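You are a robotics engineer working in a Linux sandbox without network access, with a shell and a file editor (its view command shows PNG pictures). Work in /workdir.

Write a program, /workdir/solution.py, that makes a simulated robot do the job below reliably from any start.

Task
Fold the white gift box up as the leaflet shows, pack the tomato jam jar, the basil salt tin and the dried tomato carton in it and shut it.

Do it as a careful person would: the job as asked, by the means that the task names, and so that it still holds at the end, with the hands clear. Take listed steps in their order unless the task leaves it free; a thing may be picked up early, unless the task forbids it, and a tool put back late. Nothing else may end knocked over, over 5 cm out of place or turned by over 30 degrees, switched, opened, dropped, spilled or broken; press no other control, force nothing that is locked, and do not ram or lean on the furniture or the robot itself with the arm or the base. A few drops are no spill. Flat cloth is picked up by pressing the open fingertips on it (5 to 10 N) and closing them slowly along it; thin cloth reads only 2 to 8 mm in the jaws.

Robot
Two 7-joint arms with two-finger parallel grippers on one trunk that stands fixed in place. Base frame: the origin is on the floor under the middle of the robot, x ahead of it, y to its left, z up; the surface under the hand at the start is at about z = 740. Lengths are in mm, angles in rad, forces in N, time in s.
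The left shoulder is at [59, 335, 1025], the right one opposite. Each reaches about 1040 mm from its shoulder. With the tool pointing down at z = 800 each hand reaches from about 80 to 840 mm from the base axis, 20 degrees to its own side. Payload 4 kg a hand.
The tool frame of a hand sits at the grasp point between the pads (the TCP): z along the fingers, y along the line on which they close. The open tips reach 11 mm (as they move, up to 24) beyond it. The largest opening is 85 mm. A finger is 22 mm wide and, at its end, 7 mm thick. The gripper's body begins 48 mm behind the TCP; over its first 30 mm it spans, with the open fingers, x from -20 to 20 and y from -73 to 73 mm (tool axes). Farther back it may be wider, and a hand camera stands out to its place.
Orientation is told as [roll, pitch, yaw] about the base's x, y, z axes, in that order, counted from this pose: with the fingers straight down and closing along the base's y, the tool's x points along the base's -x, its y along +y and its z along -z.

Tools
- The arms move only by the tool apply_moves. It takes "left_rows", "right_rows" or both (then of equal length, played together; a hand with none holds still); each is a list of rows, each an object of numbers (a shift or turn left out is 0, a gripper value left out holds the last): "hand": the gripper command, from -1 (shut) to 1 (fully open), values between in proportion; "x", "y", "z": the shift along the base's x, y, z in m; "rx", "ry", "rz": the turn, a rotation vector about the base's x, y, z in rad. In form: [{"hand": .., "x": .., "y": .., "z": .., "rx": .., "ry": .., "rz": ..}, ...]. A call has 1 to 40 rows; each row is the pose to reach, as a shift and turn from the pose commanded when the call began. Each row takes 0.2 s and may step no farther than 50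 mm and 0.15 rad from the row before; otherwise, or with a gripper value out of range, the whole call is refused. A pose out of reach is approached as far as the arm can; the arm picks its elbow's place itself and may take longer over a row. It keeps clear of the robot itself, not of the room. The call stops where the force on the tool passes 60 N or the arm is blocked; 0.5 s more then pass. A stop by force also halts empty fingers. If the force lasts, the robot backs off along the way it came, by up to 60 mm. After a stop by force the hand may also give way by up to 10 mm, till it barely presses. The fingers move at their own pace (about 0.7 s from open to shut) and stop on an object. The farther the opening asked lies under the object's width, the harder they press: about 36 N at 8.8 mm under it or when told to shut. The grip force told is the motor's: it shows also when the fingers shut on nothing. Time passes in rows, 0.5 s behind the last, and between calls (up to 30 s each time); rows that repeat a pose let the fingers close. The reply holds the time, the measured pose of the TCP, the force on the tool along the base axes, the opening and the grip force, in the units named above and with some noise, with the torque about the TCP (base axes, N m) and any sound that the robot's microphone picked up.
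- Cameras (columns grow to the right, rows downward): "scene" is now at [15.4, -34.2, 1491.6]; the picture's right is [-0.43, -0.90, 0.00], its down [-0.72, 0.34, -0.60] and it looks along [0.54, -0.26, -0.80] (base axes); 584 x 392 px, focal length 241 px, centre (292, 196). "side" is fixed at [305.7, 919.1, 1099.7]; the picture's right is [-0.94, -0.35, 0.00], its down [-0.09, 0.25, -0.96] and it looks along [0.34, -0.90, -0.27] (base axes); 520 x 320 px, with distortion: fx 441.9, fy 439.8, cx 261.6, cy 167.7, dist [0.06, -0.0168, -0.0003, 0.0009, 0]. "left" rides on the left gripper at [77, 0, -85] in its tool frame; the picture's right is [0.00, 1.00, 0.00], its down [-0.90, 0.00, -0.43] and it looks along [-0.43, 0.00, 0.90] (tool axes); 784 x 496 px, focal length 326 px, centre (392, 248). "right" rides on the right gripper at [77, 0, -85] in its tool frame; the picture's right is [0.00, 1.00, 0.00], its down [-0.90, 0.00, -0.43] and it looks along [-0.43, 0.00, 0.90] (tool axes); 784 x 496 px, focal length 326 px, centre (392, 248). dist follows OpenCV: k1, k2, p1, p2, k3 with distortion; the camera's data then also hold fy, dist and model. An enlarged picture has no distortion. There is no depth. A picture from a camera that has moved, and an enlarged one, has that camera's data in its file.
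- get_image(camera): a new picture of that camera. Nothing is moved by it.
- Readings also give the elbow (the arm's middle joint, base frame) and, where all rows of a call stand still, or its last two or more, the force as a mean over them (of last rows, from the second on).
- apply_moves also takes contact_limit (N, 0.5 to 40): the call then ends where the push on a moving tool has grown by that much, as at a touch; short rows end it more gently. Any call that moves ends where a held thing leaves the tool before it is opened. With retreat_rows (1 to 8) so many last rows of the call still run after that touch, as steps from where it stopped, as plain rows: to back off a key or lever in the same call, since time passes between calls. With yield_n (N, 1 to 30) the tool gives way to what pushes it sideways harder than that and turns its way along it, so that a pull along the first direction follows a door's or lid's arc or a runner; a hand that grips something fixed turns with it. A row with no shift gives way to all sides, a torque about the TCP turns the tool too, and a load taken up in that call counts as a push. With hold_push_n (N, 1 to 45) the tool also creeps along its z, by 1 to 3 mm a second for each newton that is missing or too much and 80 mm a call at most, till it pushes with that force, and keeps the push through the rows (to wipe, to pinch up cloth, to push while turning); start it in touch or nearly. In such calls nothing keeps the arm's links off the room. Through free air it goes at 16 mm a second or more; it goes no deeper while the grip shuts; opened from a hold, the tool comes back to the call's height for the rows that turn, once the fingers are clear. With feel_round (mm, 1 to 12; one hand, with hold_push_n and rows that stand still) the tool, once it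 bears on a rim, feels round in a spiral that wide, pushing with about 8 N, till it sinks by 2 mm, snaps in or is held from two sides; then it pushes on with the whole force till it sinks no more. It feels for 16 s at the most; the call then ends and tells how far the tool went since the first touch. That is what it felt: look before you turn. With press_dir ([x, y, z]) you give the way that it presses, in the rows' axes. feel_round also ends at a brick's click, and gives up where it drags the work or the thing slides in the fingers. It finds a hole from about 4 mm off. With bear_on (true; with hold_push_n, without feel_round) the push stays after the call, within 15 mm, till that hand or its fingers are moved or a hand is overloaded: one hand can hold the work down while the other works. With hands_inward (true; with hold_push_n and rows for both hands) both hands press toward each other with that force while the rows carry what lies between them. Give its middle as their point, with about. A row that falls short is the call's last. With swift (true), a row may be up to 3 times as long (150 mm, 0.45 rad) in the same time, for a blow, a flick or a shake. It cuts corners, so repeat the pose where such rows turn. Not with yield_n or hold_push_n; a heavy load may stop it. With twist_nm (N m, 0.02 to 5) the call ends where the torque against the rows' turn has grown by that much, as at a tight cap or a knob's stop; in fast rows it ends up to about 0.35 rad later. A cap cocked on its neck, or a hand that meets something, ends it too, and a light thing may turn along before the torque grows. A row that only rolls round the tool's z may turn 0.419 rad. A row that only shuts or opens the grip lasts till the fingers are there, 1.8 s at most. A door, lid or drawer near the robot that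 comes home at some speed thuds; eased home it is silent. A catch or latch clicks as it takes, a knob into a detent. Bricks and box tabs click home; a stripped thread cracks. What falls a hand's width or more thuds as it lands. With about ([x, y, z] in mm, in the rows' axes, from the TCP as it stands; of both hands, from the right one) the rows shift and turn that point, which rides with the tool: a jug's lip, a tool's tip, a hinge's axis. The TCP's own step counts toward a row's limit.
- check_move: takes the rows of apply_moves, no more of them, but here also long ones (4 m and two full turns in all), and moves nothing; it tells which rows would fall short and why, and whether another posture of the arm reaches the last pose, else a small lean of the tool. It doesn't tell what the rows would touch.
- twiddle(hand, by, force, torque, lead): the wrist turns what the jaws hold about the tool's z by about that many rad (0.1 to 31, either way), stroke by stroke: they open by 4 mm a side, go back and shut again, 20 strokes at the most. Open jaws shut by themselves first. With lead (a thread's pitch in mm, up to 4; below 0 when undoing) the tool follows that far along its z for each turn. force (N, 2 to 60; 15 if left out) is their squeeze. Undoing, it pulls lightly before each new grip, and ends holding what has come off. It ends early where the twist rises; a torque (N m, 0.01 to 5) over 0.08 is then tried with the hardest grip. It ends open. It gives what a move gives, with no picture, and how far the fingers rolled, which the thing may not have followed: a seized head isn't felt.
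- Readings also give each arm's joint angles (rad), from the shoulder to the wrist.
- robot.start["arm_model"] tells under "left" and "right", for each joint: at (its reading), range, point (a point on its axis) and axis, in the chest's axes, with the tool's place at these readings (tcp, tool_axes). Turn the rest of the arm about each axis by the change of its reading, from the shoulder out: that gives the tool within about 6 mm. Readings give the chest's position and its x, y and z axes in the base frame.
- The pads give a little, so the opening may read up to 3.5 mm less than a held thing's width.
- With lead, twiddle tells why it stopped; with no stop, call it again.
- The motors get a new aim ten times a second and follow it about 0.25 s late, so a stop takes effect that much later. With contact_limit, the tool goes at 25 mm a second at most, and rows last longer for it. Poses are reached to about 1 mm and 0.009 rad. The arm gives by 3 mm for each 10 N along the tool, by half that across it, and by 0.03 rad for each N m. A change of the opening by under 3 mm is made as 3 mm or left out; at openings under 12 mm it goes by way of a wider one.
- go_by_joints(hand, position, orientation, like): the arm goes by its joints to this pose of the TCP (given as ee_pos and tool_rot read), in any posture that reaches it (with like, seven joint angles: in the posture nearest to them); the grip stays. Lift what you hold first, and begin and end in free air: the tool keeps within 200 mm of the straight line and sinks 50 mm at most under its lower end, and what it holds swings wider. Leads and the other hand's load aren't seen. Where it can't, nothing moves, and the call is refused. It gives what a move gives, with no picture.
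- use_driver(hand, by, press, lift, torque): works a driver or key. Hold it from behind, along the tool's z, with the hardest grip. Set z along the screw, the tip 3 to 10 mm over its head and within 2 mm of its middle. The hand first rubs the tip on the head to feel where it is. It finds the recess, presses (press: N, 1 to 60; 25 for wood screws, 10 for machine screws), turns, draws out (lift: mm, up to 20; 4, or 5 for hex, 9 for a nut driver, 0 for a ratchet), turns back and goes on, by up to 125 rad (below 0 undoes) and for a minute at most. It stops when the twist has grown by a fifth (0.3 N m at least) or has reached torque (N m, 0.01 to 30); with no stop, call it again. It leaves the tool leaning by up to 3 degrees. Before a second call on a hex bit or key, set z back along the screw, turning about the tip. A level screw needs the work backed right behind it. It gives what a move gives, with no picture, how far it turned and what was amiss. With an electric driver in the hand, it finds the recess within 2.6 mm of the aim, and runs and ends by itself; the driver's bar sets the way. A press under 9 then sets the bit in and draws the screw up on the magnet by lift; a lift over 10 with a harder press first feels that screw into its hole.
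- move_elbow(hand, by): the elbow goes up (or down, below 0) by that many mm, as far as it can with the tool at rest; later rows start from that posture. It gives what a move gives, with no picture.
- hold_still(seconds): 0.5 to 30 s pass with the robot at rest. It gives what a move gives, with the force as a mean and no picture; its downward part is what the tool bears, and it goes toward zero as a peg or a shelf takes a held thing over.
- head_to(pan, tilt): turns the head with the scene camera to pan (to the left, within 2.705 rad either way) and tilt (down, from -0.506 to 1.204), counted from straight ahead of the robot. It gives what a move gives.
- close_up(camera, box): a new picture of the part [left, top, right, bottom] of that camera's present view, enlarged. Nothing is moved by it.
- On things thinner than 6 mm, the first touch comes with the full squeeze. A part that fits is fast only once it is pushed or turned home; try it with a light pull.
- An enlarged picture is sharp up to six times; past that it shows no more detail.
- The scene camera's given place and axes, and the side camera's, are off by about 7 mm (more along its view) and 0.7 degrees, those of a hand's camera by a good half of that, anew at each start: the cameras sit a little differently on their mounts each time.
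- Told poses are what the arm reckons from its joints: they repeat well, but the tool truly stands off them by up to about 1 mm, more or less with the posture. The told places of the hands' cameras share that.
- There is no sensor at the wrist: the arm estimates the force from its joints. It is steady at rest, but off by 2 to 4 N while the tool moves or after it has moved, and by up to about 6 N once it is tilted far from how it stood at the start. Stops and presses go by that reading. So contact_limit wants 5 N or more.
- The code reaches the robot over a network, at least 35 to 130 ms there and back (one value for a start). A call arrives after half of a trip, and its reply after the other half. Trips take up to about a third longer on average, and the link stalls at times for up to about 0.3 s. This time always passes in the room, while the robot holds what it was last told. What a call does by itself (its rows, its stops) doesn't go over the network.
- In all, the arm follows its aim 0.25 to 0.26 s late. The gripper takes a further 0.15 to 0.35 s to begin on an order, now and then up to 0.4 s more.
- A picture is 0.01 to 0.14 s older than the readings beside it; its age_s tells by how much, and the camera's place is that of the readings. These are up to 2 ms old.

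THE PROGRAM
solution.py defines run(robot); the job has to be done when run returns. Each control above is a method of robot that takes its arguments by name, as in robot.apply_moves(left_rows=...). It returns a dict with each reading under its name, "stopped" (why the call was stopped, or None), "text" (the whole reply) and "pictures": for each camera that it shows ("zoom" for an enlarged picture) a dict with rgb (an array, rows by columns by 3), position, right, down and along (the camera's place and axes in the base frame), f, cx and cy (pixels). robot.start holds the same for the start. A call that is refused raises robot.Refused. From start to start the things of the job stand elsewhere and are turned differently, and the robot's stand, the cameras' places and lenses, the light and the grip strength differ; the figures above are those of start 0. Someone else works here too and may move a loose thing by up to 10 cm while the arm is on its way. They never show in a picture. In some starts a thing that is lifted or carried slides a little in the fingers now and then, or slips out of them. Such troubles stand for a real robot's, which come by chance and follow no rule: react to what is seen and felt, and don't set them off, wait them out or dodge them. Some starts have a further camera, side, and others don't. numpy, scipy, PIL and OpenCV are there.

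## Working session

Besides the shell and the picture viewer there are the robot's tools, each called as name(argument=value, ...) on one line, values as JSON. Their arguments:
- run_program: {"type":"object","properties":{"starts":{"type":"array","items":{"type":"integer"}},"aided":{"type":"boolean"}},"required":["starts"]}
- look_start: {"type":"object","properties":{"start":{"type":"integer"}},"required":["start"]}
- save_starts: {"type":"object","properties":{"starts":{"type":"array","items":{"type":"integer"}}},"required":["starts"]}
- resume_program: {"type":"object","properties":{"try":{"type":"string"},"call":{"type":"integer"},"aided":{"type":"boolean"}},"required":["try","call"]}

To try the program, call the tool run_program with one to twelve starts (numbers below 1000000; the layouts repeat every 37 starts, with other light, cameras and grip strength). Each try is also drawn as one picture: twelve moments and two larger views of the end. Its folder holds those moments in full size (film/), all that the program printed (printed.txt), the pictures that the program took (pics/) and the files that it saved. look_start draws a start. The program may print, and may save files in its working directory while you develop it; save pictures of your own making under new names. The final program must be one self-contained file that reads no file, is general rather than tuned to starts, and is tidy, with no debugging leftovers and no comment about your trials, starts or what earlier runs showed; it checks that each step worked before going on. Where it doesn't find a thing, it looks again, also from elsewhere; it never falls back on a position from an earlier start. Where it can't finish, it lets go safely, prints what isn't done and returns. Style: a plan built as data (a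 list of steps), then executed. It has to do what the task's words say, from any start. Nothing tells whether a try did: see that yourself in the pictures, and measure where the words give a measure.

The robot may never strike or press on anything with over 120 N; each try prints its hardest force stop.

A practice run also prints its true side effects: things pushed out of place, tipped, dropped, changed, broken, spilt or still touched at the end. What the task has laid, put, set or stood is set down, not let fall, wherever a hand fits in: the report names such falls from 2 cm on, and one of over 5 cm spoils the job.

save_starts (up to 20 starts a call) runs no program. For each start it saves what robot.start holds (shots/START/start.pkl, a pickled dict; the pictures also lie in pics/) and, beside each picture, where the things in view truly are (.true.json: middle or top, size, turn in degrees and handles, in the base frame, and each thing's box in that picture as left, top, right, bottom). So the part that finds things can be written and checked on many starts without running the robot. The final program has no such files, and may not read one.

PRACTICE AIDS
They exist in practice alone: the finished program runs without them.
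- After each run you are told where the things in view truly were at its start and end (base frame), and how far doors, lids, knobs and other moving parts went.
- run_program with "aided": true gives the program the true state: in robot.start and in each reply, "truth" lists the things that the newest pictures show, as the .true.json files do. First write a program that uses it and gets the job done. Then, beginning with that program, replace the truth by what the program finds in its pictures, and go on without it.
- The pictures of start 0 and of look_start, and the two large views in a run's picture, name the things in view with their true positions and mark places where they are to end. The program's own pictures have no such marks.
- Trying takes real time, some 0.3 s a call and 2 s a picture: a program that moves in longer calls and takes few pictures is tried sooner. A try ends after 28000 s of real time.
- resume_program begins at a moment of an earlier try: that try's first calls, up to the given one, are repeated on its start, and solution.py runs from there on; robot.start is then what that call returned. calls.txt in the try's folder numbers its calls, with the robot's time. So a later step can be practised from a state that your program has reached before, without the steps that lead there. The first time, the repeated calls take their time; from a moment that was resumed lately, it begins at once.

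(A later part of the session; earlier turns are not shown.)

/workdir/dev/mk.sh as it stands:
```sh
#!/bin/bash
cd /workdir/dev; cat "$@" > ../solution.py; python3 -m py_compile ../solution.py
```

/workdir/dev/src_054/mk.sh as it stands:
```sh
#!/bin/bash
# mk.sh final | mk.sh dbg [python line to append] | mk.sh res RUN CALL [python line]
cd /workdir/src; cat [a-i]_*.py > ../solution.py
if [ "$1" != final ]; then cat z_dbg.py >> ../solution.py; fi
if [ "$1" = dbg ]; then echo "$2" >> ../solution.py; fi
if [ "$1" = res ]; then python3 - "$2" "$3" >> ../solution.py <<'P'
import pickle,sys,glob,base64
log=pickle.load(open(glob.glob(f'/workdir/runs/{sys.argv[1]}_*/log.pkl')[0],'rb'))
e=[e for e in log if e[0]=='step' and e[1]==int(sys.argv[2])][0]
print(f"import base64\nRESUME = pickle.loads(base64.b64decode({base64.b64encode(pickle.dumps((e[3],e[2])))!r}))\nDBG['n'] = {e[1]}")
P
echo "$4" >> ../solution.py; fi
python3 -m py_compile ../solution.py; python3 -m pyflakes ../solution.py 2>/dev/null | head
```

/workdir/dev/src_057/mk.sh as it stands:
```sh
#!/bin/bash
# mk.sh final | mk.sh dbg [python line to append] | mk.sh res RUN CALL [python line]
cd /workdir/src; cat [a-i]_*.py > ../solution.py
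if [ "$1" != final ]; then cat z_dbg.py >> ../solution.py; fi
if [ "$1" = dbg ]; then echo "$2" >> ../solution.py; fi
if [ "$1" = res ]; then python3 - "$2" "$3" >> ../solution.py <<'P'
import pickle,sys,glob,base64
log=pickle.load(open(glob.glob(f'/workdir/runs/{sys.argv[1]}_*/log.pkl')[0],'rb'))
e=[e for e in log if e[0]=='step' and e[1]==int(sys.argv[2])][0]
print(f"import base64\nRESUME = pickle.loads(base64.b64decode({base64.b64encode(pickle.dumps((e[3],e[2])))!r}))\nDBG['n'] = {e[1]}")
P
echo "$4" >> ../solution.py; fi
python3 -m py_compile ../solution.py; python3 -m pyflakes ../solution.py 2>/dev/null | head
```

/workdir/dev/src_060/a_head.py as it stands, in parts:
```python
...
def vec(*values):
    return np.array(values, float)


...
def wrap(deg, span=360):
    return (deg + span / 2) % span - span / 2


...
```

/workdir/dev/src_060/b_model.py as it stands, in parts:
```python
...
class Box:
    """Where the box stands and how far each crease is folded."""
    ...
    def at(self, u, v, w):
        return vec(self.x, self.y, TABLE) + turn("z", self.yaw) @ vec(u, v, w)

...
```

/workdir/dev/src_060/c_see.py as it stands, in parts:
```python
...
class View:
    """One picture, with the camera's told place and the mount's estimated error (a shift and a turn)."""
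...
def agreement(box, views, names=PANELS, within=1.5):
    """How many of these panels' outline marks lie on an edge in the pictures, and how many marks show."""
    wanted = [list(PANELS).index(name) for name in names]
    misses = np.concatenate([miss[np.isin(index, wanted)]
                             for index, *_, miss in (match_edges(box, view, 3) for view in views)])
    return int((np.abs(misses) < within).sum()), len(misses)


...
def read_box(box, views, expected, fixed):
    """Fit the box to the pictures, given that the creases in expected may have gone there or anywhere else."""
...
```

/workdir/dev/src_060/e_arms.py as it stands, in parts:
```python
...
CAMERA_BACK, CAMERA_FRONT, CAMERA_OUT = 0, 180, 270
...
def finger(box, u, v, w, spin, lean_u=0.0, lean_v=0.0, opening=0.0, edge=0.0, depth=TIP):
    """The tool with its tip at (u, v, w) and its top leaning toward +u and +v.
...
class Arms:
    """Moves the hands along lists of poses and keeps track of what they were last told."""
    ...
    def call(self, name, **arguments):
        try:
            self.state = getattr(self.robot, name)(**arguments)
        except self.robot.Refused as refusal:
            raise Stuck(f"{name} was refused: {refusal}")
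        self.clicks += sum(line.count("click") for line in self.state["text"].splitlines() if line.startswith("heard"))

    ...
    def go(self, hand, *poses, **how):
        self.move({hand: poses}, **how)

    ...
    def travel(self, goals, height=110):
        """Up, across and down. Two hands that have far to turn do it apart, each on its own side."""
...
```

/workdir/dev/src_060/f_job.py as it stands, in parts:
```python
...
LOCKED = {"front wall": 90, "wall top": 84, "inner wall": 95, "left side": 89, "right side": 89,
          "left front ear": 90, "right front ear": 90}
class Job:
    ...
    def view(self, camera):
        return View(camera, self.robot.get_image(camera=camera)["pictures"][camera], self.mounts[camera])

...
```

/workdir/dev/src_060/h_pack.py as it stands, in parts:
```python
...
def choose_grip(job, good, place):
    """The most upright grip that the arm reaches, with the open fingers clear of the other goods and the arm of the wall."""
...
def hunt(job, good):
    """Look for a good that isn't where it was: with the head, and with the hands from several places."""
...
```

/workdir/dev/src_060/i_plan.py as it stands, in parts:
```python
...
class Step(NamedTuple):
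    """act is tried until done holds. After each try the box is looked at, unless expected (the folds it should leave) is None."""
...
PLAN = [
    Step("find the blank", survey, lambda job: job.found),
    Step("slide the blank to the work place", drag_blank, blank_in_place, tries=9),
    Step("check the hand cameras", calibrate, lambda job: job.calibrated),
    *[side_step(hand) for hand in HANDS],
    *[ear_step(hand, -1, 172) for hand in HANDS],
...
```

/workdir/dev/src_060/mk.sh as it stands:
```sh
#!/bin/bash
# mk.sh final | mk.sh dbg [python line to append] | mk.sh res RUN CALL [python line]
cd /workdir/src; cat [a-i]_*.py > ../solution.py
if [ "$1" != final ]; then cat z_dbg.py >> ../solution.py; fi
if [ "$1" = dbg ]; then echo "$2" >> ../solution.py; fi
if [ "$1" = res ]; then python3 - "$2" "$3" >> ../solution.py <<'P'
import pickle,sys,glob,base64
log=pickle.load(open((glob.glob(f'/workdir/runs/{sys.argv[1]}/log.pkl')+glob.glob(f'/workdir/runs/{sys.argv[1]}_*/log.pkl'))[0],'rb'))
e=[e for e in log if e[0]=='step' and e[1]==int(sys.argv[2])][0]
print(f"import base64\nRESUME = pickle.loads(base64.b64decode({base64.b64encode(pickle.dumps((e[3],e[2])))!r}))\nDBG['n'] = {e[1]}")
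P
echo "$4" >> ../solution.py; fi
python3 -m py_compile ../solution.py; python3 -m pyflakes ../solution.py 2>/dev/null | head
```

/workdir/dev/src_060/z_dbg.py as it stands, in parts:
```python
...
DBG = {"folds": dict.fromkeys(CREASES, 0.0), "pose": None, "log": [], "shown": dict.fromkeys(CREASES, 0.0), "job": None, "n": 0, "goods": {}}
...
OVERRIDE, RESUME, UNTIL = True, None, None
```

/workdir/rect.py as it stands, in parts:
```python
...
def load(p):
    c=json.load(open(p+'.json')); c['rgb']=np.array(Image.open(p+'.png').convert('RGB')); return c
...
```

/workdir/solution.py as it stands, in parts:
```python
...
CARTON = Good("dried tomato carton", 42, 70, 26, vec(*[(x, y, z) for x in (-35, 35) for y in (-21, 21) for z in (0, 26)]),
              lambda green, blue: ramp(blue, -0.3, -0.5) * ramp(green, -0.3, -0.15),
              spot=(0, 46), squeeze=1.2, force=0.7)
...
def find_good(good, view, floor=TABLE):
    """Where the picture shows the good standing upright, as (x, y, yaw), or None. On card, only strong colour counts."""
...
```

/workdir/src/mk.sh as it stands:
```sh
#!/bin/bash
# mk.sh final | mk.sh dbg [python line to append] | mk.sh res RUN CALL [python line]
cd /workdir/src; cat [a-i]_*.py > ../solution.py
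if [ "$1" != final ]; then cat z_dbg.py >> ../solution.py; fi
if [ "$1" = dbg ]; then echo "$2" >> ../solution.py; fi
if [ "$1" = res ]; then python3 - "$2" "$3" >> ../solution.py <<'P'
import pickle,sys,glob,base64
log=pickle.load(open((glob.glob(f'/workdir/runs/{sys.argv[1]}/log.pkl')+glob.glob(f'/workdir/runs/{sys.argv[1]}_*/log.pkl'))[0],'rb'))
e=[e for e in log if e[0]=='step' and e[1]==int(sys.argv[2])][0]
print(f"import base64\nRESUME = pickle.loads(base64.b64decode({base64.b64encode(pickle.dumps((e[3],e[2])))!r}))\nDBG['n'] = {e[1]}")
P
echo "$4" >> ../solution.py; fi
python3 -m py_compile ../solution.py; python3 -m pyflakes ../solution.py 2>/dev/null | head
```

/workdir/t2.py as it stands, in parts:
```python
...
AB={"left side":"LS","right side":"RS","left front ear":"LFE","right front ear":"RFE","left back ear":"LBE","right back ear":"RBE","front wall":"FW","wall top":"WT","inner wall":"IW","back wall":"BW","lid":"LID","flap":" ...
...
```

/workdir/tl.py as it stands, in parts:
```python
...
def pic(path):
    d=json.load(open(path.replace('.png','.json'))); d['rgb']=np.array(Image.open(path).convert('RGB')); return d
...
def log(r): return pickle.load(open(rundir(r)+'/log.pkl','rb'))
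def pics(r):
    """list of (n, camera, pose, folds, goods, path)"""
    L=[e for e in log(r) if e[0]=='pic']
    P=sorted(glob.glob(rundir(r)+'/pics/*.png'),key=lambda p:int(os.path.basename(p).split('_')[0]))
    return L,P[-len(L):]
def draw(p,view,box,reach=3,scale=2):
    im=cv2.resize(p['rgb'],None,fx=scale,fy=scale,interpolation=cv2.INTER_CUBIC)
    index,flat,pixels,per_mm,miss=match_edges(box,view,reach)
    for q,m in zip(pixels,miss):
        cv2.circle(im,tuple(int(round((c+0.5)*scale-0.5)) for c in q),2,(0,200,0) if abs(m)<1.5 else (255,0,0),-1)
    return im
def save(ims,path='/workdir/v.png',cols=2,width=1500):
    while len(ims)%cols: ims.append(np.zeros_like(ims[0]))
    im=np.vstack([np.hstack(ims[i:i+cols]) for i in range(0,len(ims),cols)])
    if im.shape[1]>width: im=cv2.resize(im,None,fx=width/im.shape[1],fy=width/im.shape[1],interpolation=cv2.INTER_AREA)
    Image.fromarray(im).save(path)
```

```bash
cd /workdir; cat src/x_exp.py; for d in runs/059_*; do echo "## $d"; cut -c1-260 $d/printed.txt | head -30; done | head -150; ls runs/060_start45; cat runs/060_start45/calls.txt | sed -n 278,302p | cut -c1-250
```

```text
def exp(job):
    arms = job.arms
    job.travel(left=finger(job.box, 0, 0, 170, CAMERA_OUT, 15)._replace(at=vec(450, 350, 1000)))
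    for good in GOODS:
        place = job.places.get(good)
        if place is None: place = hunt(job, good)
        for _ in range(2):
            grip = choose_grip(job, good, place)
            arms.travel({"right": grip.over(place)}, 90)
            place = find_good(good, job.view("right"))
        grip = grip._replace(yaw=grip.yaw + (wrap(place[2] - grip.yaw, 90) if good is CARTON else 0))
        down = grip.pose(*place[:2], grip.yaw, 0, 24)
        arms.go("right", down.shifted(-48 * down.axes[:, 2]), step=25, wait=0)
        arms.go("right", down, step=5, contact_limit=10)
        T = lambda: np.round(vec(*DBG["goods"][good.name][:3]) - arms.pose("right").at).astype(int).tolist()
        of = lambda: f'{arms.state["right_opening"]}/{arms.state["right_gripper_force"]}'
        print("\n" + good.name[-6:], grip.width, grip.lean, np.round(place - vec(*DBG["goods"][good.name][:2], DBG["goods"][good.name][3])).tolist(), end=" ")
        under = 1 if good is CARTON else 3
        try:
            arms.go("right", grip.pose(*place[:2], grip.yaw, 0, -under), wait=4); print(of(), T(), end=" ")
            for d in ((0, 0), (-100, 60), (0, 0), (-100, 60), (0, 0)):
                arms.go("right", grip.pose(*(place[:2] + d), grip.yaw, 55, -under), step=20)
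            print(of(), T(), end=" ")
            arms.go("right", grip.pose(*place[:2], grip.yaw, 0, -under), step=8)
        except Stuck as e: print(e, of(), T(), DBG["goods"][good.name], end=" ")
        arms.go("right", grip.pose(*place[:2], grip.yaw, 0, 10), wait=3)
        if good is CARTON:
            for under in (0, 0.5, 1, 1.5, 2, 2.5, 3, 3.5, 4, 5, 6, 8):
                try: arms.go("right", grip.pose(*place[:2], grip.yaw, 0, -under), wait=4)
                except Stuck as e: print("BROKE", under, of()); break
                print(f"{under}:{of()}", end=" ")
                arms.go("right", grip.pose(*place[:2], grip.yaw, 0, 7), wait=2)
        else:
            arms.go("right", grip.pose(*place[:2], grip.yaw, 70, 10))
    job.done_exp = True
PLAN[1:] = [Step("exp", exp, lambda job: hasattr(job, "done_exp"), None, 1)]
## runs/059_start25

lt tin 51 39 [-2.0, -4.0, 76.0] 50.5/18.3 [17, 6, -16] 50.0/16.9 [17, 6, -16] 
am jar 43 15 [-0.0, -6.0, -126.0] 42.9/10.5 [7, 6, -20] 42.9/10.0 [7, 6, -20] 
carton 70 21 [-1.0, -5.0, 1.0] 69.1/1.1 [10, 9, -16] 69.1/1.0 [9, 9, -16] 0:69.9/0.1 0.5:69.9/0.0 1:69.7/1.2 1.5:68.9/1.2 2:68.3/1.1 2.5:68.0/2.0 3:68.0/2.7 3.5:67.5/2.9   ! 95 exp:1348 stopped in row 5 (right hand): the held thing left the tool; the commanded
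BROKE 4 65.9/0.0
The box is folded, packed and shut.
## runs/059_start39

lt tin 51 15 [3.0, 1.0, -25.0] 50.0/2.1 [1, 2, -16] 50.0/1.8 [2, 2, -16] 
am jar 43 15 [3.0, -1.0, 21.0] 41.9/5.1 [2, 2, -18] 41.9/6.2 [2, 2, -18] 
carton 42 15 [2.0, -3.0, 180.0] 41.6/1.1 [3, 0, -16] 41.6/1.0 [2, 0, -16] 0:42.5/0.1 0.5:41.9/0.9 1:41.6/1.3 1.5:41.2/1.1 2:41.2/1.8 2.5:40.9/2.8 3:40.9/3.1 3.5:40.3/3.9 4:40.3/3.5 5:40.0/5.3 6:39.6/7.5 8:39.2/11.5 The box is folded, packed and shut.
## runs/059_start42

lt tin 51 15 [-5.0, 3.0, -126.0] 50.4/16.9 [6, 4, -17] 50.4/17.5 [6, 4, -16] 
am jar 43 15 [-4.0, 1.0, 86.0] 42.9/4.5 [6, 5, -19] 42.9/5.1 [5, 5, -20] 
carton 42 15 [1.0, 3.0, 2.0] 41.6/1.3 [5, -6, -17] 41.6/1.5 [5, -5, -18] 0:42.4/0.0 0.5:42.1/1.2 1:41.6/1.1 1.5:41.1/0.9 2:41.1/1.9   ! 81 exp:1348 stopped in row 5 (right hand): the held thing left the tool; the commanded pose is now the measured one
BROKE 2.5 39.3/4.6
The box is folded, packed and shut.
## runs/059_start45

lt tin 51 15 [-2.0, 2.0, -142.0] 50.4/18.0 [6, 3, -17] 50.4/18.4 [6, 3, -17] 
am jar 43 15 [-2.0, 1.0, 62.0] 42.8/7.2 [6, 3, -18] 42.8/7.3 [7, 3, -18] 
carton 42 15 [0.0, -0.0, 180.0] 41.6/1.3 [5, -4, -17] 41.6/1.2 [5, -2, -17] 0:42.5/0.0 0.5:41.9/1.2 1:41.6/1.8 1.5:41.2/1.7 2:41.2/1.7   ! 79 exp:1348 stopped in row 5 (right hand): the held thing left the tool; the commanded pose is now the measured one
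BROKE 2.5 41.6/0.1
The box is folded, packed and shut.
## runs/059_start49

lt tin 51 15 [1.0, -3.0, 23.0] 50.2/21.2 [5, 4, -16] 50.2/20.7 [5, 4, -17] 
am jar 43 15 [2.0, -4.0, 153.0] 41.9/6.5 [5, 4, -20] 41.9/6.1 [6, 4, -19] 
carton 42 15 [1.0, -3.0, 181.0] 41.2/1.7 [6, 2, -16] 41.2/1.3 [5, 1, -16] 0:41.9/0.0 0.5:41.9/0.1 1:41.6/0.7 1.5:41.2/2.1 2:40.9/1.9 2.5:40.9/3.4 3:39.9/6.1 3.5:39.9/4.1 4:39.9/5.5 5:38.9/7.1 6:38.3/8.2 8:37.0/11.3 The box is folded, packed and shut.
## runs/059_start51

lt tin 51 15 [-1.0, -1.0, 33.0] 50.4/17.7 [6, 4, -16] 50.4/17.8 [6, 3, -16] 
am jar 43 15 [-0.0, -2.0, -102.0] 42.0/9.8 [6, 1, -18] 42.0/9.5 [6, 1, -18] 
carton 42 15 [-1.0, -2.0, -1.0] 42.0/0.6 [7, 1, -16] 42.0/0.9 [6, 1, -16] 0:42.0/0.4 0.5:42.0/0.2 1:41.6/1.4 1.5:41.2/2.1 2:40.9/2.6 2.5:40.9/2.8   ! 81 exp:1348 stopped in row 5 (right hand): the held thing left the tool; the commanded pose is now the measure
BROKE 3 41.6/11.3
The box is folded, packed and shut.
## runs/059_start57

lt tin 51 15 [-2.0, -1.0, 153.0] 50.4/21.2 [6, 6, -16] 50.4/21.0 [6, 5, -16] 
am jar 43 15 [-1.0, -2.0, 7.0] 41.9/6.4 [6, 7, -18]   ! 46 exp:1341 stopped in row 4 (right hand): the held thing left the tool; the commanded pose is now the measured one
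stopped in row 4 (right hand): the held thing left the tool; the commanded pose is now the measured one 40.0/0.0 [18, -2, -74] (544.0, -60.0, 759.0, -7.0, 0)   ! 48 exp:1353 stopped in row 3 (right hand): the held thing left the tool; the commanded pose is now
exp: stopped in row 3 (right hand): the held thing left the tool; the commanded pose is now the measured one
Not done: exp
## runs/059_start7

lt tin 51 15 [-0.0, 2.0, -57.0] 50.3/17.8 [5, 2, -16] 50.3/16.8 [5, 2, -16] 
am jar 43 15 [0.0, 1.0, 37.0] 42.0/6.4 [4, 3, -18] 42.0/5.8 [4, 3, -19] 
carton 42 15 [1.0, 2.0, 179.0] 41.7/2.2 [4, 2, -16] 41.7/1.8 [4, 2, -15] 0:42.3/0.1 0.5:41.7/0.8 1:41.7/1.5 1.5:41.1/2.4 2:40.8/3.2 2.5:40.8/3.3 3:40.8/3.1 3.5:40.0/5.4 4:40.0/6.5 5:39.6/7.1 6:39.3/9.4 8:38.1/14.2 The box is folded, packed and shut.
calls.txt
film
film.png
log.pkl
moves.txt
pics
printed.txt
solution.py
steps.txt
278 592.0 s apply_moves
279 593.8 s apply_moves
280 595.3 s apply_moves
281 597.3 s apply_moves
282 598.3 s apply_moves
283 600.0 s apply_moves
284 602.0 s apply_moves
285 605.6 s apply_moves
286 605.8 s get_image
287 606.0 s get_image
288 609.3 s apply_moves
289 612.8 s apply_moves
290 612.9 s get_image
291 614.1 s apply_moves
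292 617.1 s apply_moves
293 618.8 s apply_moves
294 620.6 s apply_moves
295 622.3 s apply_moves
296 624.1 s apply_moves
297 625.8 s apply_moves
298 627.4 s apply_moves
299 629.1 s apply_moves
300 630.9 s apply_moves
301 632.3 s apply_moves
302 639.6 s apply_moves
```

```bash
cd /workdir/src; cat > x_exp.py <<'E'
_go = Arms.call
def _c(self, name, **k):
    _go(self, name, **k)
    if sys._getframe(3).f_code.co_name in ("pick",) or sys._getframe(4).f_code.co_name in ("pick",):
        t = [t for t in self.state.get("truth") or [] if "carton" in t["name"]]
        print(DBG["n"], round(k["right_rows"][-1]["hand"] * 42.5 + 42.5, 1) if "right_rows" in k else "", self.state["right_opening"], self.state["right_gripper_force"], [{a: b for a, b in x.items() if a not in ("name", "box")} for x in t], (self.state["stopped"] or "")[:60])
Arms.call = _c
OVERRIDE=False; UNTIL="pack the dried tomato carton"
E
./mk.sh res 060_start42 276 "$(cat x_exp.py)"; python3 - <<'P'
import json,glob
for f in sorted(glob.glob('/workdir/shots/*/pics/*scene*.true.json'))[:3]:
    d=json.load(open(f)); print([t for t in (d if isinstance(d,list) else d.get('things',[])) if 'carton' in t['name']])
P
```

```text
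[{'name': 'dried tomato carton', 'centre': [725.0, -250.0, 753.0], 'size': [70.0, 42.0, 26.0], 'yaw': -149.0, 'tilt': 0, 'foot_top_z': [740.0, 766.0], 'box': [254, 154, 273, 170]}]
[{'name': 'dried tomato carton', 'centre': [753.0, -199.0, 753.0], 'size': [70.0, 42.0, 26.0], 'yaw': -139.0, 'tilt': 0, 'foot_top_z': [740.0, 766.0], 'box': [360, 160, 377, 180]}]
[{'name': 'dried tomato carton', 'centre': [779.0, -262.0, 753.0], 'size': [70.0, 42.0, 26.0], 'yaw': -45.0, 'tilt': 0, 'foot_top_z': [740.0, 766.0], 'box': [313, 151, 330, 167]}]
```

resume_program(try="runs/060_start42", call=276, aided=true)

```text
start 42: the program ran to its end; ended at 633 s after 30 calls; force stops 0; side effects: none; picture: runs/061_start42/film.png
truly, at the start (base frame, mm): white gift box middle [590.0, 85.0, 741.0], turned 25.0 degrees; tomato jam jar middle [505.0, -100.0, 759.0], turned -86.0 degrees; white gift box inside top [589.0, 86.0, 743.0], turned 25.0 degrees; basil salt tin middle [596.0, -158.0, 753.0], turned 126.0 degrees; dried tomato carton middle [727.0, -184.0, 753.0], turned 127.0 degrees; white gift box back wall middle [545.0, 181.0, 741.0], turned to -0.0 degrees (shut 90.0, open 0.0); white gift box left back ear middle [445.0, 133.0, 741.0], turned to 0.0 degrees (shut 90.0, open 0.0); white gift box lid middle [502.0, 272.0, 741.0], turned to 0.0 degrees (shut 90.0, open 0.0); white gift box left lid wing middle [410.0, 232.0, 741.0], turned to 0.0 degrees (shut 90.0, open 0.0); white gift box right back ear middle [645.0, 227.0, 741.0], turned to 0.0 degrees (shut 90.0, open 0.0); white gift box left side middle [489.0, 38.0, 741.0], turned to 0.0 degrees (shut 90.0, open 0.0); white gift box right lid wing middle [592.0, 317.0, 741.0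], turned to 0.0 degrees (shut 90.0, open 0.0); white gift box lid flap middle [462.0, 359.0, 741.0], turned to 0.0 degrees (shut 90.0, open 0.0); white gift box right side middle [690.0, 132.0, 741.0], turned to 0.0 degrees (shut 90.0, open 0.0); white gift box left front ear middle [535.0, -59.0, 741.0], turned to -0.0 degrees (shut 90.0, open 0.0); white gift box front wall middle [635.0, -11.0, 741.0], turned to -0.0 degrees (shut 90.0, open 0.0)
truly, at the end (base frame, mm): white gift box middle [549.0, 170.0, 741.0], turned 90.0 degrees; tomato jam jar middle [565.0, 207.0, 762.0], turned -45.0 degrees; white gift box inside top [547.0, 170.0, 743.0], turned 90.0 degrees; basil salt tin middle [565.0, 134.0, 756.0], turned 176.0 degrees; dried tomato carton middle [503.0, 171.0, 756.0], turned -91.0 degrees; white gift box right lid wing middle [372.0, 253.0, 828.0], turned to 92.8 degrees (shut 90.0, open 0.0); white gift box left lid wing middle [371.0, 90.0, 828.0], turned to 92.3 degrees (shut 90.0, open 0.0); white gift box right back ear middle [471.0, 231.0, 766.0], turned to 89.8 degrees (shut 90.0, open 0.0); white gift box left back ear middle [470.0, 111.0, 766.0], turned to 90.3 degrees (shut 90.0, open 0.0); white gift box left side middle [548.0, 83.0, 766.0], turned to 88.9 degrees (shut 90.0, open 0.0); white gift box right side middle [549.0, 257.0, 766.0], turned to 89.0 degrees (shut 90.0, open 0.0); white gift box lid middle [364.0, 172.0, 811.0], turned to 0.0 degrees (shut 90.0, open 0.0); white gift box back wall middle [447.0, 171.0, 755.0], turned to 34.0 degrees (shut 90.0, open 0.0); white gift box left front ear middle [627.0, 112.0, 766.0], turned to 89.6 degrees (shut 90.0, open 0.0); white gift box wall top middle [627.0, 170.0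, 790.0], turned to 81.2 degrees (shut 90.0, open 0.0); white gift box right front ear middle [628.0, 227.0, 766.0], turned to 89.6 degrees (shut 90.0, open 0.0)
truly, parts that move: white gift box back wall turns from 90 (shut) to 0 (open) degrees: -0 at the start, -1.1 to 90.4 on the way, 34 at the end; white gift box left back ear turns from 90 (shut) to 0 (open) degrees: 0 at the start, -73.3 to 172 on the way, 90.3 at the end; white gift box lid turns from 90 (shut) to 0 (open) degrees: 0 at the start, -0.9 to 10.1 on the way, 0 at the end; white gift box left lid wing turns from 90 (shut) to 0 (open) degrees: 0 at the start, 0 to 172 on the way, 92.3 at the end; white gift box right back ear turns from 90 (shut) to 0 (open) degrees: 0 at the start, -76.5 to 171.9 on the way, 89.8 at the end; white gift box left side turns from 90 (shut) to 0 (open) degrees: 0 at the start, 0 to 160.1 on the way, 88.9 at the end; white gift box right lid wing turns from 90 (shut) to 0 (open) degrees: 0 at the start, 0 to 172 on the way, 92.8 at the end; white gift box lid flap turns from 90 (shut) to 0 (open) degrees: 0 at the start, 0 to 105.8 on the way, 54.9 at the end
278 66.0 66.3 0.2 [{'centre': [727.0, -184.0, 753.0], 'size': [70.0, 42.0, 26.0], 'yaw': 127.0, 'tilt': 0, 'foot_top_z': [740.0, 766.0]}] 
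280 66.0 66.3 0.1 [{'centre': [727.0, -184.0, 753.0], 'size': [70.0, 42.0, 26.0], 'yaw': 127.0, 'tilt': 0, 'foot_top_z': [740.0, 766.0]}] 
281 66.0 66.3 0.1 [{'centre': [727.0, -184.0, 753.0], 'size': [70.0, 42.0, 26.0], 'yaw': 127.0, 'tilt': 0, 'foot_top_z': [740.0, 766.0]}] 
282 46.0 46.3 0.1 [{'centre': [727.0, -184.0, 753.0], 'size': [70.0, 42.0, 26.0], 'yaw': 127.0, 'tilt': 0, 'foot_top_z': [740.0, 766.0]}] 
283 40.8 40.8 0.6 [{'centre': [727.0, -184.0, 753.0], 'size': [70.0, 42.0, 26.0], 'yaw': 128.0, 'tilt': 0, 'foot_top_z': [740.0, 766.0]}] stopped in row 4 (right hand): the held thing left the tool;
  ! 283 pick:1153 stopped in row 4 (right hand): the held thing left the tool; the commanded pose is now the measured one
pack the dried tomato carton: stopped in row 4 (right hand): the held thing left the tool; the commanded pose is now the measured one
291 66.0 66.3 0.0 [{'centre': [727.0, -184.0, 753.0], 'size': [70.0, 42.0, 26.0], 'yaw': 128.0, 'tilt': 0, 'foot_top_z': [740.0, 766.0]}] 
293 66.0 66.3 0.0 [{'centre': [727.0, -184.0, 753.0], 'size': [70.0, 42.0, 26.0], 'yaw': 128.0, 'tilt': 0, 'foot_top_z': [740.0, 766.0]}] 
294 66.0 66.3 0.0 [{'centre': [727.0, -184.0, 753.0], 'size': [70.0, 42.0, 26.0], 'yaw': 128.0, 'tilt': 0, 'foot_top_z': [740.0, 766.0]}] 
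295 46.0 46.3 0.1 [{'centre': [727.0, -184.0, 753.0], 'size': [70.0, 42.0, 26.0], 'yaw': 128.0, 'tilt': 0, 'foot_top_z': [740.0, 766.0]}] 
296 40.8 40.8 0.9 [{'centre': [728.0, -183.0, 753.0], 'size': [70.0, 42.0, 26.0], 'yaw': 129.0, 'tilt': 0, 'foot_top_z': [740.0, 766.0]}] 
The box is folded, packed and shut.
```

```bash
cd /workdir/src; cat > x_exp.py <<'E'
def exp(job):
    arms = job.arms; good = CARTON
    job.travel(left=finger(job.box, 0, 0, 170, CAMERA_OUT, 15)._replace(at=vec(450, 350, 1000)))
    place = job.places.get(good)
    if place is None: place = hunt(job, good)
    for _ in range(2):
        grip = choose_grip(job, good, place)
        arms.travel({"right": grip.at(place, 0, 100)}, 90)
        place = find_good(good, job.view("right"))
    grip = grip._replace(yaw=grip.yaw + wrap(place[2] - grip.yaw, 90))
    arms.go("right", grip.at(place, 0, 52), step=25, wait=0)
    arms.go("right", grip.at(place, 0), step=5, contact_limit=8)
    of = lambda: f'{arms.state["right_opening"]}/{arms.state["right_gripper_force"]}'
    print(grip.width, grip.lean, np.round(place - vec(*DBG["goods"][good.name][:2], DBG["goods"][good.name][3])).tolist())
    for frm, under in ((24, 1), (7, 1), (4, 1.2), (4, 1.2), (7, 1), (24, 1), (4, 1.8), (4, 1.8), (7, 1), (24, 1)):
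        try: arms.go("right", grip._replace(spread=frm).at(place, 0), wait=3)
        except Stuck as e: print("X1", end="")
        try: arms.go("right", grip._replace(spread=-under).at(place, 0), wait=3)
        except Stuck as e: print("X2", end="")
        s = f"{frm}>{under}: {of()}"
        for _ in range(4):
            arms.call("hold_still", seconds=0.5); s += " " + of()
        print(s)
    arms.go("right", grip.at(place, 0), wait=3)
    job.done_exp = True
PLAN[1:] = [Step("exp", exp, lambda job: hasattr(job, "done_exp"), None, 1)]
OVERRIDE=False
E
./mk.sh dbg "$(cat x_exp.py)"
```

```text
(no output)
```

run_program(starts=[42,45,25,51], aided=true)

```text
start 42: the program ran to its end; ended at 127 s after 82 calls; force stops 0; side effects: none; picture: runs/062_start42/film.png
truly, at the start (base frame, mm): white gift box middle [590.0, 85.0, 741.0], turned 25.0 degrees; tomato jam jar middle [505.0, -100.0, 759.0], turned -86.0 degrees; white gift box inside top [589.0, 86.0, 743.0], turned 25.0 degrees; basil salt tin middle [596.0, -158.0, 753.0], turned 126.0 degrees; dried tomato carton middle [727.0, -184.0, 753.0], turned 127.0 degrees; white gift box back wall middle [545.0, 181.0, 741.0], turned to -0.0 degrees (shut 90.0, open 0.0); white gift box left back ear middle [445.0, 133.0, 741.0], turned to 0.0 degrees (shut 90.0, open 0.0); white gift box lid middle [502.0, 272.0, 741.0], turned to 0.0 degrees (shut 90.0, open 0.0); white gift box left lid wing middle [410.0, 232.0, 741.0], turned to 0.0 degrees (shut 90.0, open 0.0); white gift box right back ear middle [645.0, 227.0, 741.0], turned to 0.0 degrees (shut 90.0, open 0.0); white gift box left side middle [489.0, 38.0, 741.0], turned to 0.0 degrees (shut 90.0, open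 0.0); white gift box right lid wing middle [592.0, 317.0, 741.0], turned to 0.0 degrees (shut 90.0, open 0.0); white gift box lid flap middle [462.0, 359.0, 741.0], turned to 0.0 degrees (shut 90.0, open 0.0); white gift box right side middle [690.0, 132.0, 741.0], turned to 0.0 degrees (shut 90.0, open 0.0); white gift box left front ear middle [535.0, -59.0, 741.0], turned to -0.0 degrees (shut 90.0, open 0.0); white gift box front wall middle [635.0, -11.0, 741.0], turned to -0.0 degrees (shut 90.0, open 0.0)
truly, at the end (base frame, mm): white gift box middle [590.0, 85.0, 741.0], turned 25.0 degrees; tomato jam jar middle [505.0, -100.0, 759.0], turned -86.0 degrees; white gift box inside top [589.0, 86.0, 743.0], turned 25.0 degrees; basil salt tin middle [596.0, -158.0, 753.0], turned 126.0 degrees; dried tomato carton middle [730.0, -182.0, 753.0], turned 129.0 degrees; white gift box inner wall middle [658.0, -60.0, 741.0], turned to 0.0 degrees (shut 90.0, open 0.0); white gift box wall top middle [646.0, -36.0, 741.0], turned to -0.0 degrees (shut 90.0, open 0.0); white gift box front wall middle [635.0, -11.0, 741.0], turned to -0.0 degrees (shut 90.0, open 0.0); white gift box right front ear middle [735.0, 34.0, 741.0], turned to -0.0 degrees (shut 90.0, open 0.0); white gift box left front ear middle [535.0, -59.0, 741.0], turned to -0.0 degrees (shut 90.0, open 0.0); white gift box lid flap middle [462.0, 359.0, 741.0], turned to 0.0 degrees (shut 90.0, open 0.0); white gift box lid middle [502.0, 272.0, 741.0], turned to 0.0 degrees (shut 90.0, open 0.0); white gift box left lid wing middle [410.0, 232.0, 741.0], turned to 0.0 degrees (shut 90.0, open 0.0); white gift box right lid wing middle [592.0, 317.0, 741.0], turned to 0.0 degrees (shut 90.0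, open 0.0); white gift box right side middle [690.0, 132.0, 741.0], turned to 0.0 degrees (shut 90.0, open 0.0); white gift box left side middle [489.0, 38.0, 741.0], turned to 0.0 degrees (shut 90.0, open 0.0)
truly, parts that move: white gift box back wall turns from 90 (shut) to 0 (open) degrees: -0 at the start, -0 to -0 on the way, -0 at the end; white gift box left back ear turns from 90 (shut) to 0 (open) degrees: 0 at the start, 0 to 0 on the way, 0 at the end; white gift box lid turns from 90 (shut) to 0 (open) degrees: 0 at the start, 0 to 0 on the way, 0 at the end; white gift box left lid wing turns from 90 (shut) to 0 (open) degrees: 0 at the start, 0 to 0 on the way, 0 at the end; white gift box right back ear turns from 90 (shut) to 0 (open) degrees: 0 at the start, 0 to 0 on the way, 0 at the end; white gift box left side turns from 90 (shut) to 0 (open) degrees: 0 at the start, 0 to 0 on the way, 0 at the end; white gift box right lid wing turns from 90 (shut) to 0 (open) degrees: 0 at the start, 0 to 0 on the way, 0 at the end; white gift box lid flap turns from 90 (shut) to 0 (open) degrees: 0 at the start, 0 to 0 on the way, 0 at the end
42 15 [1.0, 3.0, 2.0]
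24>1: 41.6/1.3 41.6/1.3 41.6/0.7 41.6/1.5 41.6/0.7
7>1: 41.6/0.5 41.6/0.9 41.6/0.5 41.6/0.6 41.6/0.5
4>1.2: 41.1/1.3 41.6/1.4 41.1/1.6 41.1/1.7 41.1/1.1
4>1.2: 41.6/0.6 41.6/0.9 41.6/0.5 41.6/0.6 41.6/0.6
7>1: 42.1/0.5 42.1/0.7 42.1/0.4 42.1/0.7 42.1/0.2
24>1: 41.6/1.3 41.6/1.1 41.6/1.8 41.6/1.0 41.6/1.9
4>1.8: 41.1/1.6 41.1/2.0 41.1/1.9 41.1/1.7 41.1/2.0
4>1.8: 41.1/2.2 41.1/2.2 41.1/2.6 41.1/1.8 41.1/1.7
7>1: 41.1/1.4 41.6/1.0 41.6/0.8 41.6/0.6 41.6/1.7
24>1: 41.6/0.8 42.1/1.1 42.1/0.7 42.1/1.5 42.1/0.9
The box is folded, packed and shut.

start 45: the program ran to its end; ended at 132 s after 82 calls; force stops 0; side effects: none; picture: runs/062_start45/film.png
truly, at the start (base frame, mm): white gift box middle [534.0, 115.0, 741.0], turned 60.0 degrees; tomato jam jar middle [619.0, -278.0, 759.0], turned -62.0 degrees; white gift box inside top [532.0, 116.0, 743.0], turned 60.0 degrees; basil salt tin middle [629.0, -188.0, 753.0], turned 142.0 degrees; dried tomato carton middle [480.0, -150.0, 753.0], turned -36.0 degrees; white gift box right back ear middle [499.0, 264.0, 741.0], turned to 0.0 degrees (shut 90.0, open 0.0); white gift box back wall middle [442.0, 169.0, 741.0], turned to -0.0 degrees (shut 90.0, open 0.0); white gift box right side middle [590.0, 211.0, 741.0], turned to 0.0 degrees (shut 90.0, open 0.0); white gift box right lid wing middle [404.0, 307.0, 741.0], turned to 0.0 degrees (shut 90.0, open 0.0); white gift box lid middle [356.0, 219.0, 741.0], turned to 0.0 degrees (shut 90.0, open 0.0); white gift box left back ear middle [387.0, 73.0, 741.0], turned to 0.0 degrees (shut 90.0, open 0.0); white gift box right front ear middle [682.0, 157.0, 741.0], turned to -0.0 degrees (shut 90.0, open 0.0); white gift box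 left side middle [478.0, 20.0, 741.0], turned to 0.0 degrees (shut 90.0, open 0.0); white gift box front wall middle [625.0, 62.0, 741.0], turned to -0.0 degrees (shut 90.0, open 0.0); white gift box left lid wing middle [302.0, 134.0, 741.0], turned to 0.0 degrees (shut 90.0, open 0.0); white gift box wall top middle [649.0, 48.0, 741.0], turned to -0.0 degrees (shut 90.0, open 0.0)
truly, at the end (base frame, mm): white gift box middle [534.0, 115.0, 741.0], turned 60.0 degrees; tomato jam jar middle [619.0, -278.0, 759.0], turned -62.0 degrees; white gift box inside top [532.0, 116.0, 743.0], turned 60.0 degrees; basil salt tin middle [629.0, -188.0, 753.0], turned 142.0 degrees; dried tomato carton middle [481.0, -150.0, 753.0], turned -36.0 degrees; white gift box left front ear middle [571.0, -34.0, 741.0], turned to -0.0 degrees (shut 90.0, open 0.0); white gift box left side middle [478.0, 20.0, 741.0], turned to 0.0 degrees (shut 90.0, open 0.0); white gift box left back ear middle [387.0, 73.0, 741.0], turned to 0.0 degrees (shut 90.0, open 0.0); white gift box front wall middle [625.0, 62.0, 741.0], turned to -0.0 degrees (shut 90.0, open 0.0); white gift box wall top middle [649.0, 48.0, 741.0], turned to -0.0 degrees (shut 90.0, open 0.0); white gift box right lid wing middle [404.0, 307.0, 741.0], turned to 0.0 degrees (shut 90.0, open 0.0); white gift box inner wall middle [672.0, 35.0, 741.0], turned to 0.0 degrees (shut 90.0, open 0.0); white gift box right back ear middle [499.0, 264.0, 741.0], turned to 0.0 degrees (shut 90.0, open 0.0); white gift box lid middle [356.0, 219.0, 741.0], turned to 0.0 degrees (shut 90.0, open 0.0); white gift box back wall middle [442.0, 169.0, 741.0], turned to -0.0 degrees (shut 90.0, open 0.0); white gift box lid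 flap middle [273.0, 268.0, 741.0], turned to 0.0 degrees (shut 90.0, open 0.0)
truly, parts that move: white gift box right back ear turns from 90 (shut) to 0 (open) degrees: 0 at the start, 0 to 0 on the way, 0 at the end; white gift box back wall turns from 90 (shut) to 0 (open) degrees: -0 at the start, -0 to -0 on the way, -0 at the end; white gift box right side turns from 90 (shut) to 0 (open) degrees: 0 at the start, 0 to 0 on the way, 0 at the end; white gift box right lid wing turns from 90 (shut) to 0 (open) degrees: 0 at the start, 0 to 0 on the way, 0 at the end; white gift box lid turns from 90 (shut) to 0 (open) degrees: 0 at the start, 0 to 0 on the way, 0 at the end; white gift box left back ear turns from 90 (shut) to 0 (open) degrees: 0 at the start, 0 to 0 on the way, 0 at the end; white gift box right front ear turns from 90 (shut) to 0 (open) degrees: -0 at the start, -0 to -0 on the way, -0 at the end; white gift box left side turns from 90 (shut) to 0 (open) degrees: 0 at the start, 0 to 0 on the way, 0 at the end
42 15 [0.0, 0.0, 180.0]
24>1: 41.6/0.6 41.6/0.4 41.6/1.2 41.6/1.0 41.6/0.8
7>1: 41.2/1.1 41.2/1.3 41.2/1.7 41.2/1.4 41.2/1.3
4>1.2: 41.6/1.0 41.6/1.0 41.6/1.1 41.6/0.7 41.6/0.6
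4>1.2: 41.2/1.7 41.2/0.9 41.2/1.4 41.2/1.5 41.2/1.8
7>1: 41.6/1.2 41.6/1.2 41.6/1.2 41.6/0.8 41.6/1.0
24>1: 41.2/1.4 41.2/2.3 41.2/1.8 41.2/1.5 41.2/0.9
4>1.8: 41.2/1.8 41.2/1.5 41.2/1.8 41.2/1.6 41.2/1.8
4>1.8: 41.2/1.5 41.2/2.0 41.2/2.1 41.2/1.8 41.2/2.3
7>1: 41.6/1.0 41.6/1.1 41.6/0.8 41.6/1.5 41.6/1.7
24>1: 41.9/0.9 41.9/0.6 41.9/1.3 41.9/1.3 41.9/0.8
The box is folded, packed and shut.

start 25: the program ran to its end; ended at 134 s after 87 calls; force stops 0; side effects: none; picture: runs/062_start25/film.png
truly, at the start (base frame, mm): white gift box middle [531.0, -4.0, 741.0], turned 126.0 degrees; tomato jam jar middle [759.0, -112.0, 759.0], turned 126.0 degrees; white gift box inside top [530.0, -5.0, 743.0], turned 126.0 degrees; basil salt tin middle [942.0, -69.0, 753.0], turned -76.0 degrees; dried tomato carton middle [847.0, -115.0, 753.0], turned 128.0 degrees; white gift box right front ear middle [554.0, 149.0, 741.0], turned to -0.0 degrees (shut 90.0, open 0.0); white gift box right side middle [467.0, 86.0, 741.0], turned to 0.0 degrees (shut 90.0, open 0.0); white gift box front wall middle [617.0, 58.0, 741.0], turned to -0.0 degrees (shut 90.0, open 0.0); white gift box wall top middle [639.0, 74.0, 741.0], turned to -0.0 degrees (shut 90.0, open 0.0); white gift box inner wall middle [661.0, 90.0, 741.0], turned to 0.0 degrees (shut 90.0, open 0.0); white gift box right back ear middle [381.0, 25.0, 741.0], turned to 0.0 degrees (shut 90.0, open 0.0); white gift box left lid wing middle [419.0, -207.0, 741.0], turned to 0.0 degrees (shut 90.0, open 0.0); white gift box left back ear middle [510.0, -155.0, 741.0], turned to 0.0 degrees (shut 90.0, open 0.0); white gift box lid middle [363.0, -124.0, 741.0], turned to 0.0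 degrees (shut 90.0, open 0.0); white gift box back wall middle [445.0, -65.0, 741.0], turned to -0.0 degrees (shut 90.0, open 0.0); white gift box lid flap middle [285.0, -180.0, 741.0], turned to 0.0 degrees (shut 90.0, open 0.0)
truly, at the end (base frame, mm): white gift box middle [531.0, -4.0, 741.0], turned 126.0 degrees; tomato jam jar middle [759.0, -112.0, 759.0], turned 126.0 degrees; white gift box inside top [530.0, -5.0, 743.0], turned 126.0 degrees; basil salt tin middle [942.0, -69.0, 753.0], turned -76.0 degrees; dried tomato carton middle [850.0, -117.0, 753.0], turned 129.0 degrees; white gift box left front ear middle [683.0, -31.0, 741.0], turned to -0.0 degrees (shut 90.0, open 0.0); white gift box left side middle [596.0, -93.0, 741.0], turned to 0.0 degrees (shut 90.0, open 0.0); white gift box inner wall middle [661.0, 90.0, 741.0], turned to 0.0 degrees (shut 90.0, open 0.0); white gift box wall top middle [639.0, 74.0, 741.0], turned to -0.0 degrees (shut 90.0, open 0.0); white gift box front wall middle [617.0, 58.0, 741.0], turned to -0.0 degrees (shut 90.0, open 0.0); white gift box left back ear middle [510.0, -155.0, 741.0], turned to 0.0 degrees (shut 90.0, open 0.0); white gift box right front ear middle [554.0, 149.0, 741.0], turned to -0.0 degrees (shut 90.0, open 0.0); white gift box right side middle [467.0, 86.0, 741.0], turned to 0.0 degrees (shut 90.0, open 0.0); box leaflet middle [913.0, 263.0, 873.0], turned -82.0 degrees; white gift box back wall middle [445.0, -65.0, 741.0], turned to -0.0 degrees (shut 90.0, open 0.0); washer middle [615.0, 644.0, 772.0], turned -90.0 degrees
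truly, parts that move: white gift box right front ear turns from 90 (shut) to 0 (open) degrees: -0 at the start, -0 to -0 on the way, -0 at the end; white gift box right side turns from 90 (shut) to 0 (open) degrees: 0 at the start, 0 to 0 on the way, 0 at the end; white gift box front wall turns from 90 (shut) to 0 (open) degrees: -0 at the start, -0 to -0 on the way, -0 at the end; white gift box wall top turns from 90 (shut) to 0 (open) degrees: -0 at the start, -0 to -0 on the way, -0 at the end; white gift box inner wall turns from 90 (shut) to 0 (open) degrees: 0 at the start, 0 to 0 on the way, 0 at the end; white gift box right back ear turns from 90 (shut) to 0 (open) degrees: 0 at the start, 0 to 0 on the way, 0 at the end; white gift box left lid wing turns from 90 (shut) to 0 (open) degrees: 0 at the start, 0 to 0 on the way, 0 at the end; white gift box left back ear turns from 90 (shut) to 0 (open) degrees: 0 at the start, 0 to 0 on the way, 0 at the end
70 21 [-1.0, -5.0, 1.0]
24>1: 69.1/0.8 69.1/1.0 69.1/0.6 69.1/0.5 69.1/0.5
7>1: 69.7/0.8 69.7/1.3 69.7/1.3 69.7/1.0 69.7/1.1
4>1.2: 69.7/0.3 69.9/1.8 69.7/1.1 69.7/1.1 69.9/1.0
4>1.2: 69.1/1.0 69.1/1.7 69.1/1.4 69.1/0.9 69.1/0.9
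7>1: 69.1/0.8 69.1/1.3 69.1/1.3 69.1/1.2 69.1/1.4
24>1: 69.7/0.7 69.7/1.2 69.7/1.2 69.7/0.8 69.7/0.8
4>1.8: 67.5/3.6 67.5/2.5 67.5/3.6 67.5/2.7 67.5/2.9
4>1.8: 67.5/3.6 67.5/2.9 67.5/3.1 67.5/3.5 67.5/3.3
7>1: 69.9/0.9 69.7/1.0 69.7/1.7 69.7/0.9 69.7/0.8
24>1: 69.7/1.0 69.7/1.2 69.7/1.3 69.7/1.1 69.7/1.7
The box is folded, packed and shut.

start 51: the program ran to its end; ended at 128 s after 86 calls; force stops 0; side effects: none; picture: runs/062_start51/film.png
truly, at the start (base frame, mm): white gift box middle [479.0, 29.0, 741.0], turned 6.0 degrees; tomato jam jar middle [734.0, -291.0, 759.0], turned 102.0 degrees; white gift box inside top [478.0, 30.0, 743.0], turned 6.0 degrees; basil salt tin middle [699.0, -193.0, 753.0], turned -33.0 degrees; dried tomato carton middle [560.0, -248.0, 753.0], turned 10.0 degrees; white gift box right back ear middle [578.0, 144.0, 741.0], turned to 0.0 degrees (shut 90.0, open 0.0); white gift box back wall middle [468.0, 134.0, 741.0], turned to -0.0 degrees (shut 90.0, open 0.0); white gift box right side middle [589.0, 40.0, 741.0], turned to 0.0 degrees (shut 90.0, open 0.0); white gift box right lid wing middle [558.0, 247.0, 741.0], turned to 0.0 degrees (shut 90.0, open 0.0); white gift box lid middle [459.0, 234.0, 741.0], turned to 0.0 degrees (shut 90.0, open 0.0); white gift box left back ear middle [358.0, 123.0, 741.0], turned to 0.0 degrees (shut 90.0, open 0.0); white gift box left lid wing middle [358.0, 227.0, 741.0], turned to 0.0 degrees (shut 90.0, open 0.0); white gift box left side middle [368.0, 18.0, 741.0], turned to 0.0 degrees (shut 90.0, open 0.0); white gift box inner wall middle [494.0, -131.0, 741.0], turned to 0.0 degrees (shut 90.0, open 0.0); white gift box lid flap middle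 [449.0, 330.0, 741.0], turned to 0.0 degrees (shut 90.0, open 0.0); white gift box front wall middle [489.0, -77.0, 741.0], turned to -0.0 degrees (shut 90.0, open 0.0)
truly, at the end (base frame, mm): white gift box middle [479.0, 29.0, 741.0], turned 6.0 degrees; tomato jam jar middle [734.0, -291.0, 759.0], turned 102.0 degrees; white gift box inside top [478.0, 30.0, 743.0], turned 6.0 degrees; basil salt tin middle [699.0, -193.0, 753.0], turned -33.0 degrees; dried tomato carton middle [560.0, -249.0, 753.0], turned 9.0 degrees; white gift box inner wall middle [494.0, -131.0, 741.0], turned to 0.0 degrees (shut 90.0, open 0.0); white gift box wall top middle [491.0, -104.0, 741.0], turned to -0.0 degrees (shut 90.0, open 0.0); white gift box front wall middle [489.0, -77.0, 741.0], turned to -0.0 degrees (shut 90.0, open 0.0); white gift box right front ear middle [599.0, -67.0, 741.0], turned to -0.0 degrees (shut 90.0, open 0.0); white gift box left front ear middle [379.0, -89.0, 741.0], turned to -0.0 degrees (shut 90.0, open 0.0); white gift box lid flap middle [449.0, 330.0, 741.0], turned to 0.0 degrees (shut 90.0, open 0.0); white gift box lid middle [459.0, 234.0, 741.0], turned to 0.0 degrees (shut 90.0, open 0.0); white gift box right side middle [589.0, 40.0, 741.0], turned to 0.0 degrees (shut 90.0, open 0.0); white gift box right lid wing middle [558.0, 247.0, 741.0], turned to 0.0 degrees (shut 90.0, open 0.0); white gift box left lid wing middle [358.0, 227.0, 741.0], turned to 0.0 degrees (shut 90.0, open 0.0); white gift box left side middle [368.0, 18.0, 741.0], turned to 0.0 degrees (shut 90.0, open 0.0)
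truly, parts that move: white gift box right back ear turns from 90 (shut) to 0 (open) degrees: 0 at the start, 0 to 0 on the way, 0 at the end; white gift box back wall turns from 90 (shut) to 0 (open) degrees: -0 at the start, -0 to -0 on the way, -0 at the end; white gift box right side turns from 90 (shut) to 0 (open) degrees: 0 at the start, 0 to 0 on the way, 0 at the end; white gift box right lid wing turns from 90 (shut) to 0 (open) degrees: 0 at the start, 0 to 0 on the way, 0 at the end; white gift box lid turns from 90 (shut) to 0 (open) degrees: 0 at the start, 0 to 0 on the way, 0 at the end; white gift box left back ear turns from 90 (shut) to 0 (open) degrees: 0 at the start, 0 to 0 on the way, 0 at the end; white gift box left lid wing turns from 90 (shut) to 0 (open) degrees: 0 at the start, 0 to 0 on the way, 0 at the end; white gift box left side turns from 90 (shut) to 0 (open) degrees: 0 at the start, 0 to 0 on the way, 0 at the end
42 15 [-2.0, -2.0, -1.0]
24>1: 42.0/0.0 42.0/0.8 42.0/0.1 42.0/0.5 41.6/0.9
7>1: 41.2/1.6 41.2/1.1 41.2/1.6 41.2/1.9 41.2/2.0
4>1.2: 41.6/1.2 41.6/0.9 41.6/1.1 41.6/0.6 41.6/0.6
4>1.2: 41.2/2.0 41.2/1.4 41.2/1.9 41.2/1.6 41.2/1.9
7>1: 41.6/0.9 41.6/1.5 41.6/1.2 41.6/0.7 41.6/1.1
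24>1: 41.6/1.1 41.6/0.8 41.6/1.2 41.6/1.3 41.6/1.1
  ! 63 exp:1422 stopped in row 4 (right hand): the held thing left the tool; the commanded pose is now the measured one
X24>1.8: 42.0/1.8 40.5/1.0 40.5/1.2 40.5/0.9 40.5/1.2
4>1.8: 40.9/0.2 40.9/0.2 40.9/0.3 40.9/0.4 40.9/0.3
7>1: 41.6/0.1 41.6/0.0 41.6/0.1 41.6/0.1 41.6/0.0
24>1: 41.6/0.0 41.6/0.0 41.6/0.1 41.6/0.0 41.6/0.1
The box is folded, packed and shut.
```

```bash
cd /workdir
cat > t3.py <<'E'
from t2 import *
r=(60,49)
L,P=pics(r); P=P[-len(L):]
e=[e for e in log(r) if e[0]=='look'][-1]
ims=[]
for k in (-6,-4,-2):
    ps=[pic(P[k+i]) for i in (0,1)]
    views=[View(L[k+i][2],ps[i],e[4][L[k+i][2]].copy()) for i in (0,1)]
    t=L[k]; tb=Box(*t[3][:3],t[4])
    b=read_box(Box(*e[2]),views,PLAN[-1].expected,LOCKED)
    print(agreement(tb,views),agreement(b,views),np.round([b.x-tb.x,b.y-tb.y,b.yaw-tb.yaw],1),{AB[n]:(round(b.folds[n]),round(t[4][n])) for n in ('back wall','lid','flap','left wing')})
    if k==-6: ims+=[draw(p,v,b) for p,v in zip(ps,views)]
save(ims,cols=1,width=1400)
E
python3 t3.py
```

```text
(247, 464) (235, 451) [ 0.2 -1.3  0.9] {'BW': (88, 88), 'LID': (93, 92), 'FL': (82, 87), 'LW': (96, 92)}
(280, 465) (249, 434) [-0.4 -0.5  0.7] {'BW': (89, 88), 'LID': (92, 92), 'FL': (30, 87), 'LW': (94, 92)}
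(232, 454) (225, 439) [ 0.4 -1.7  1. ] {'BW': (88, 88), 'LID': (94, 92), 'FL': (57, 87), 'LW': (93, 92)}
```

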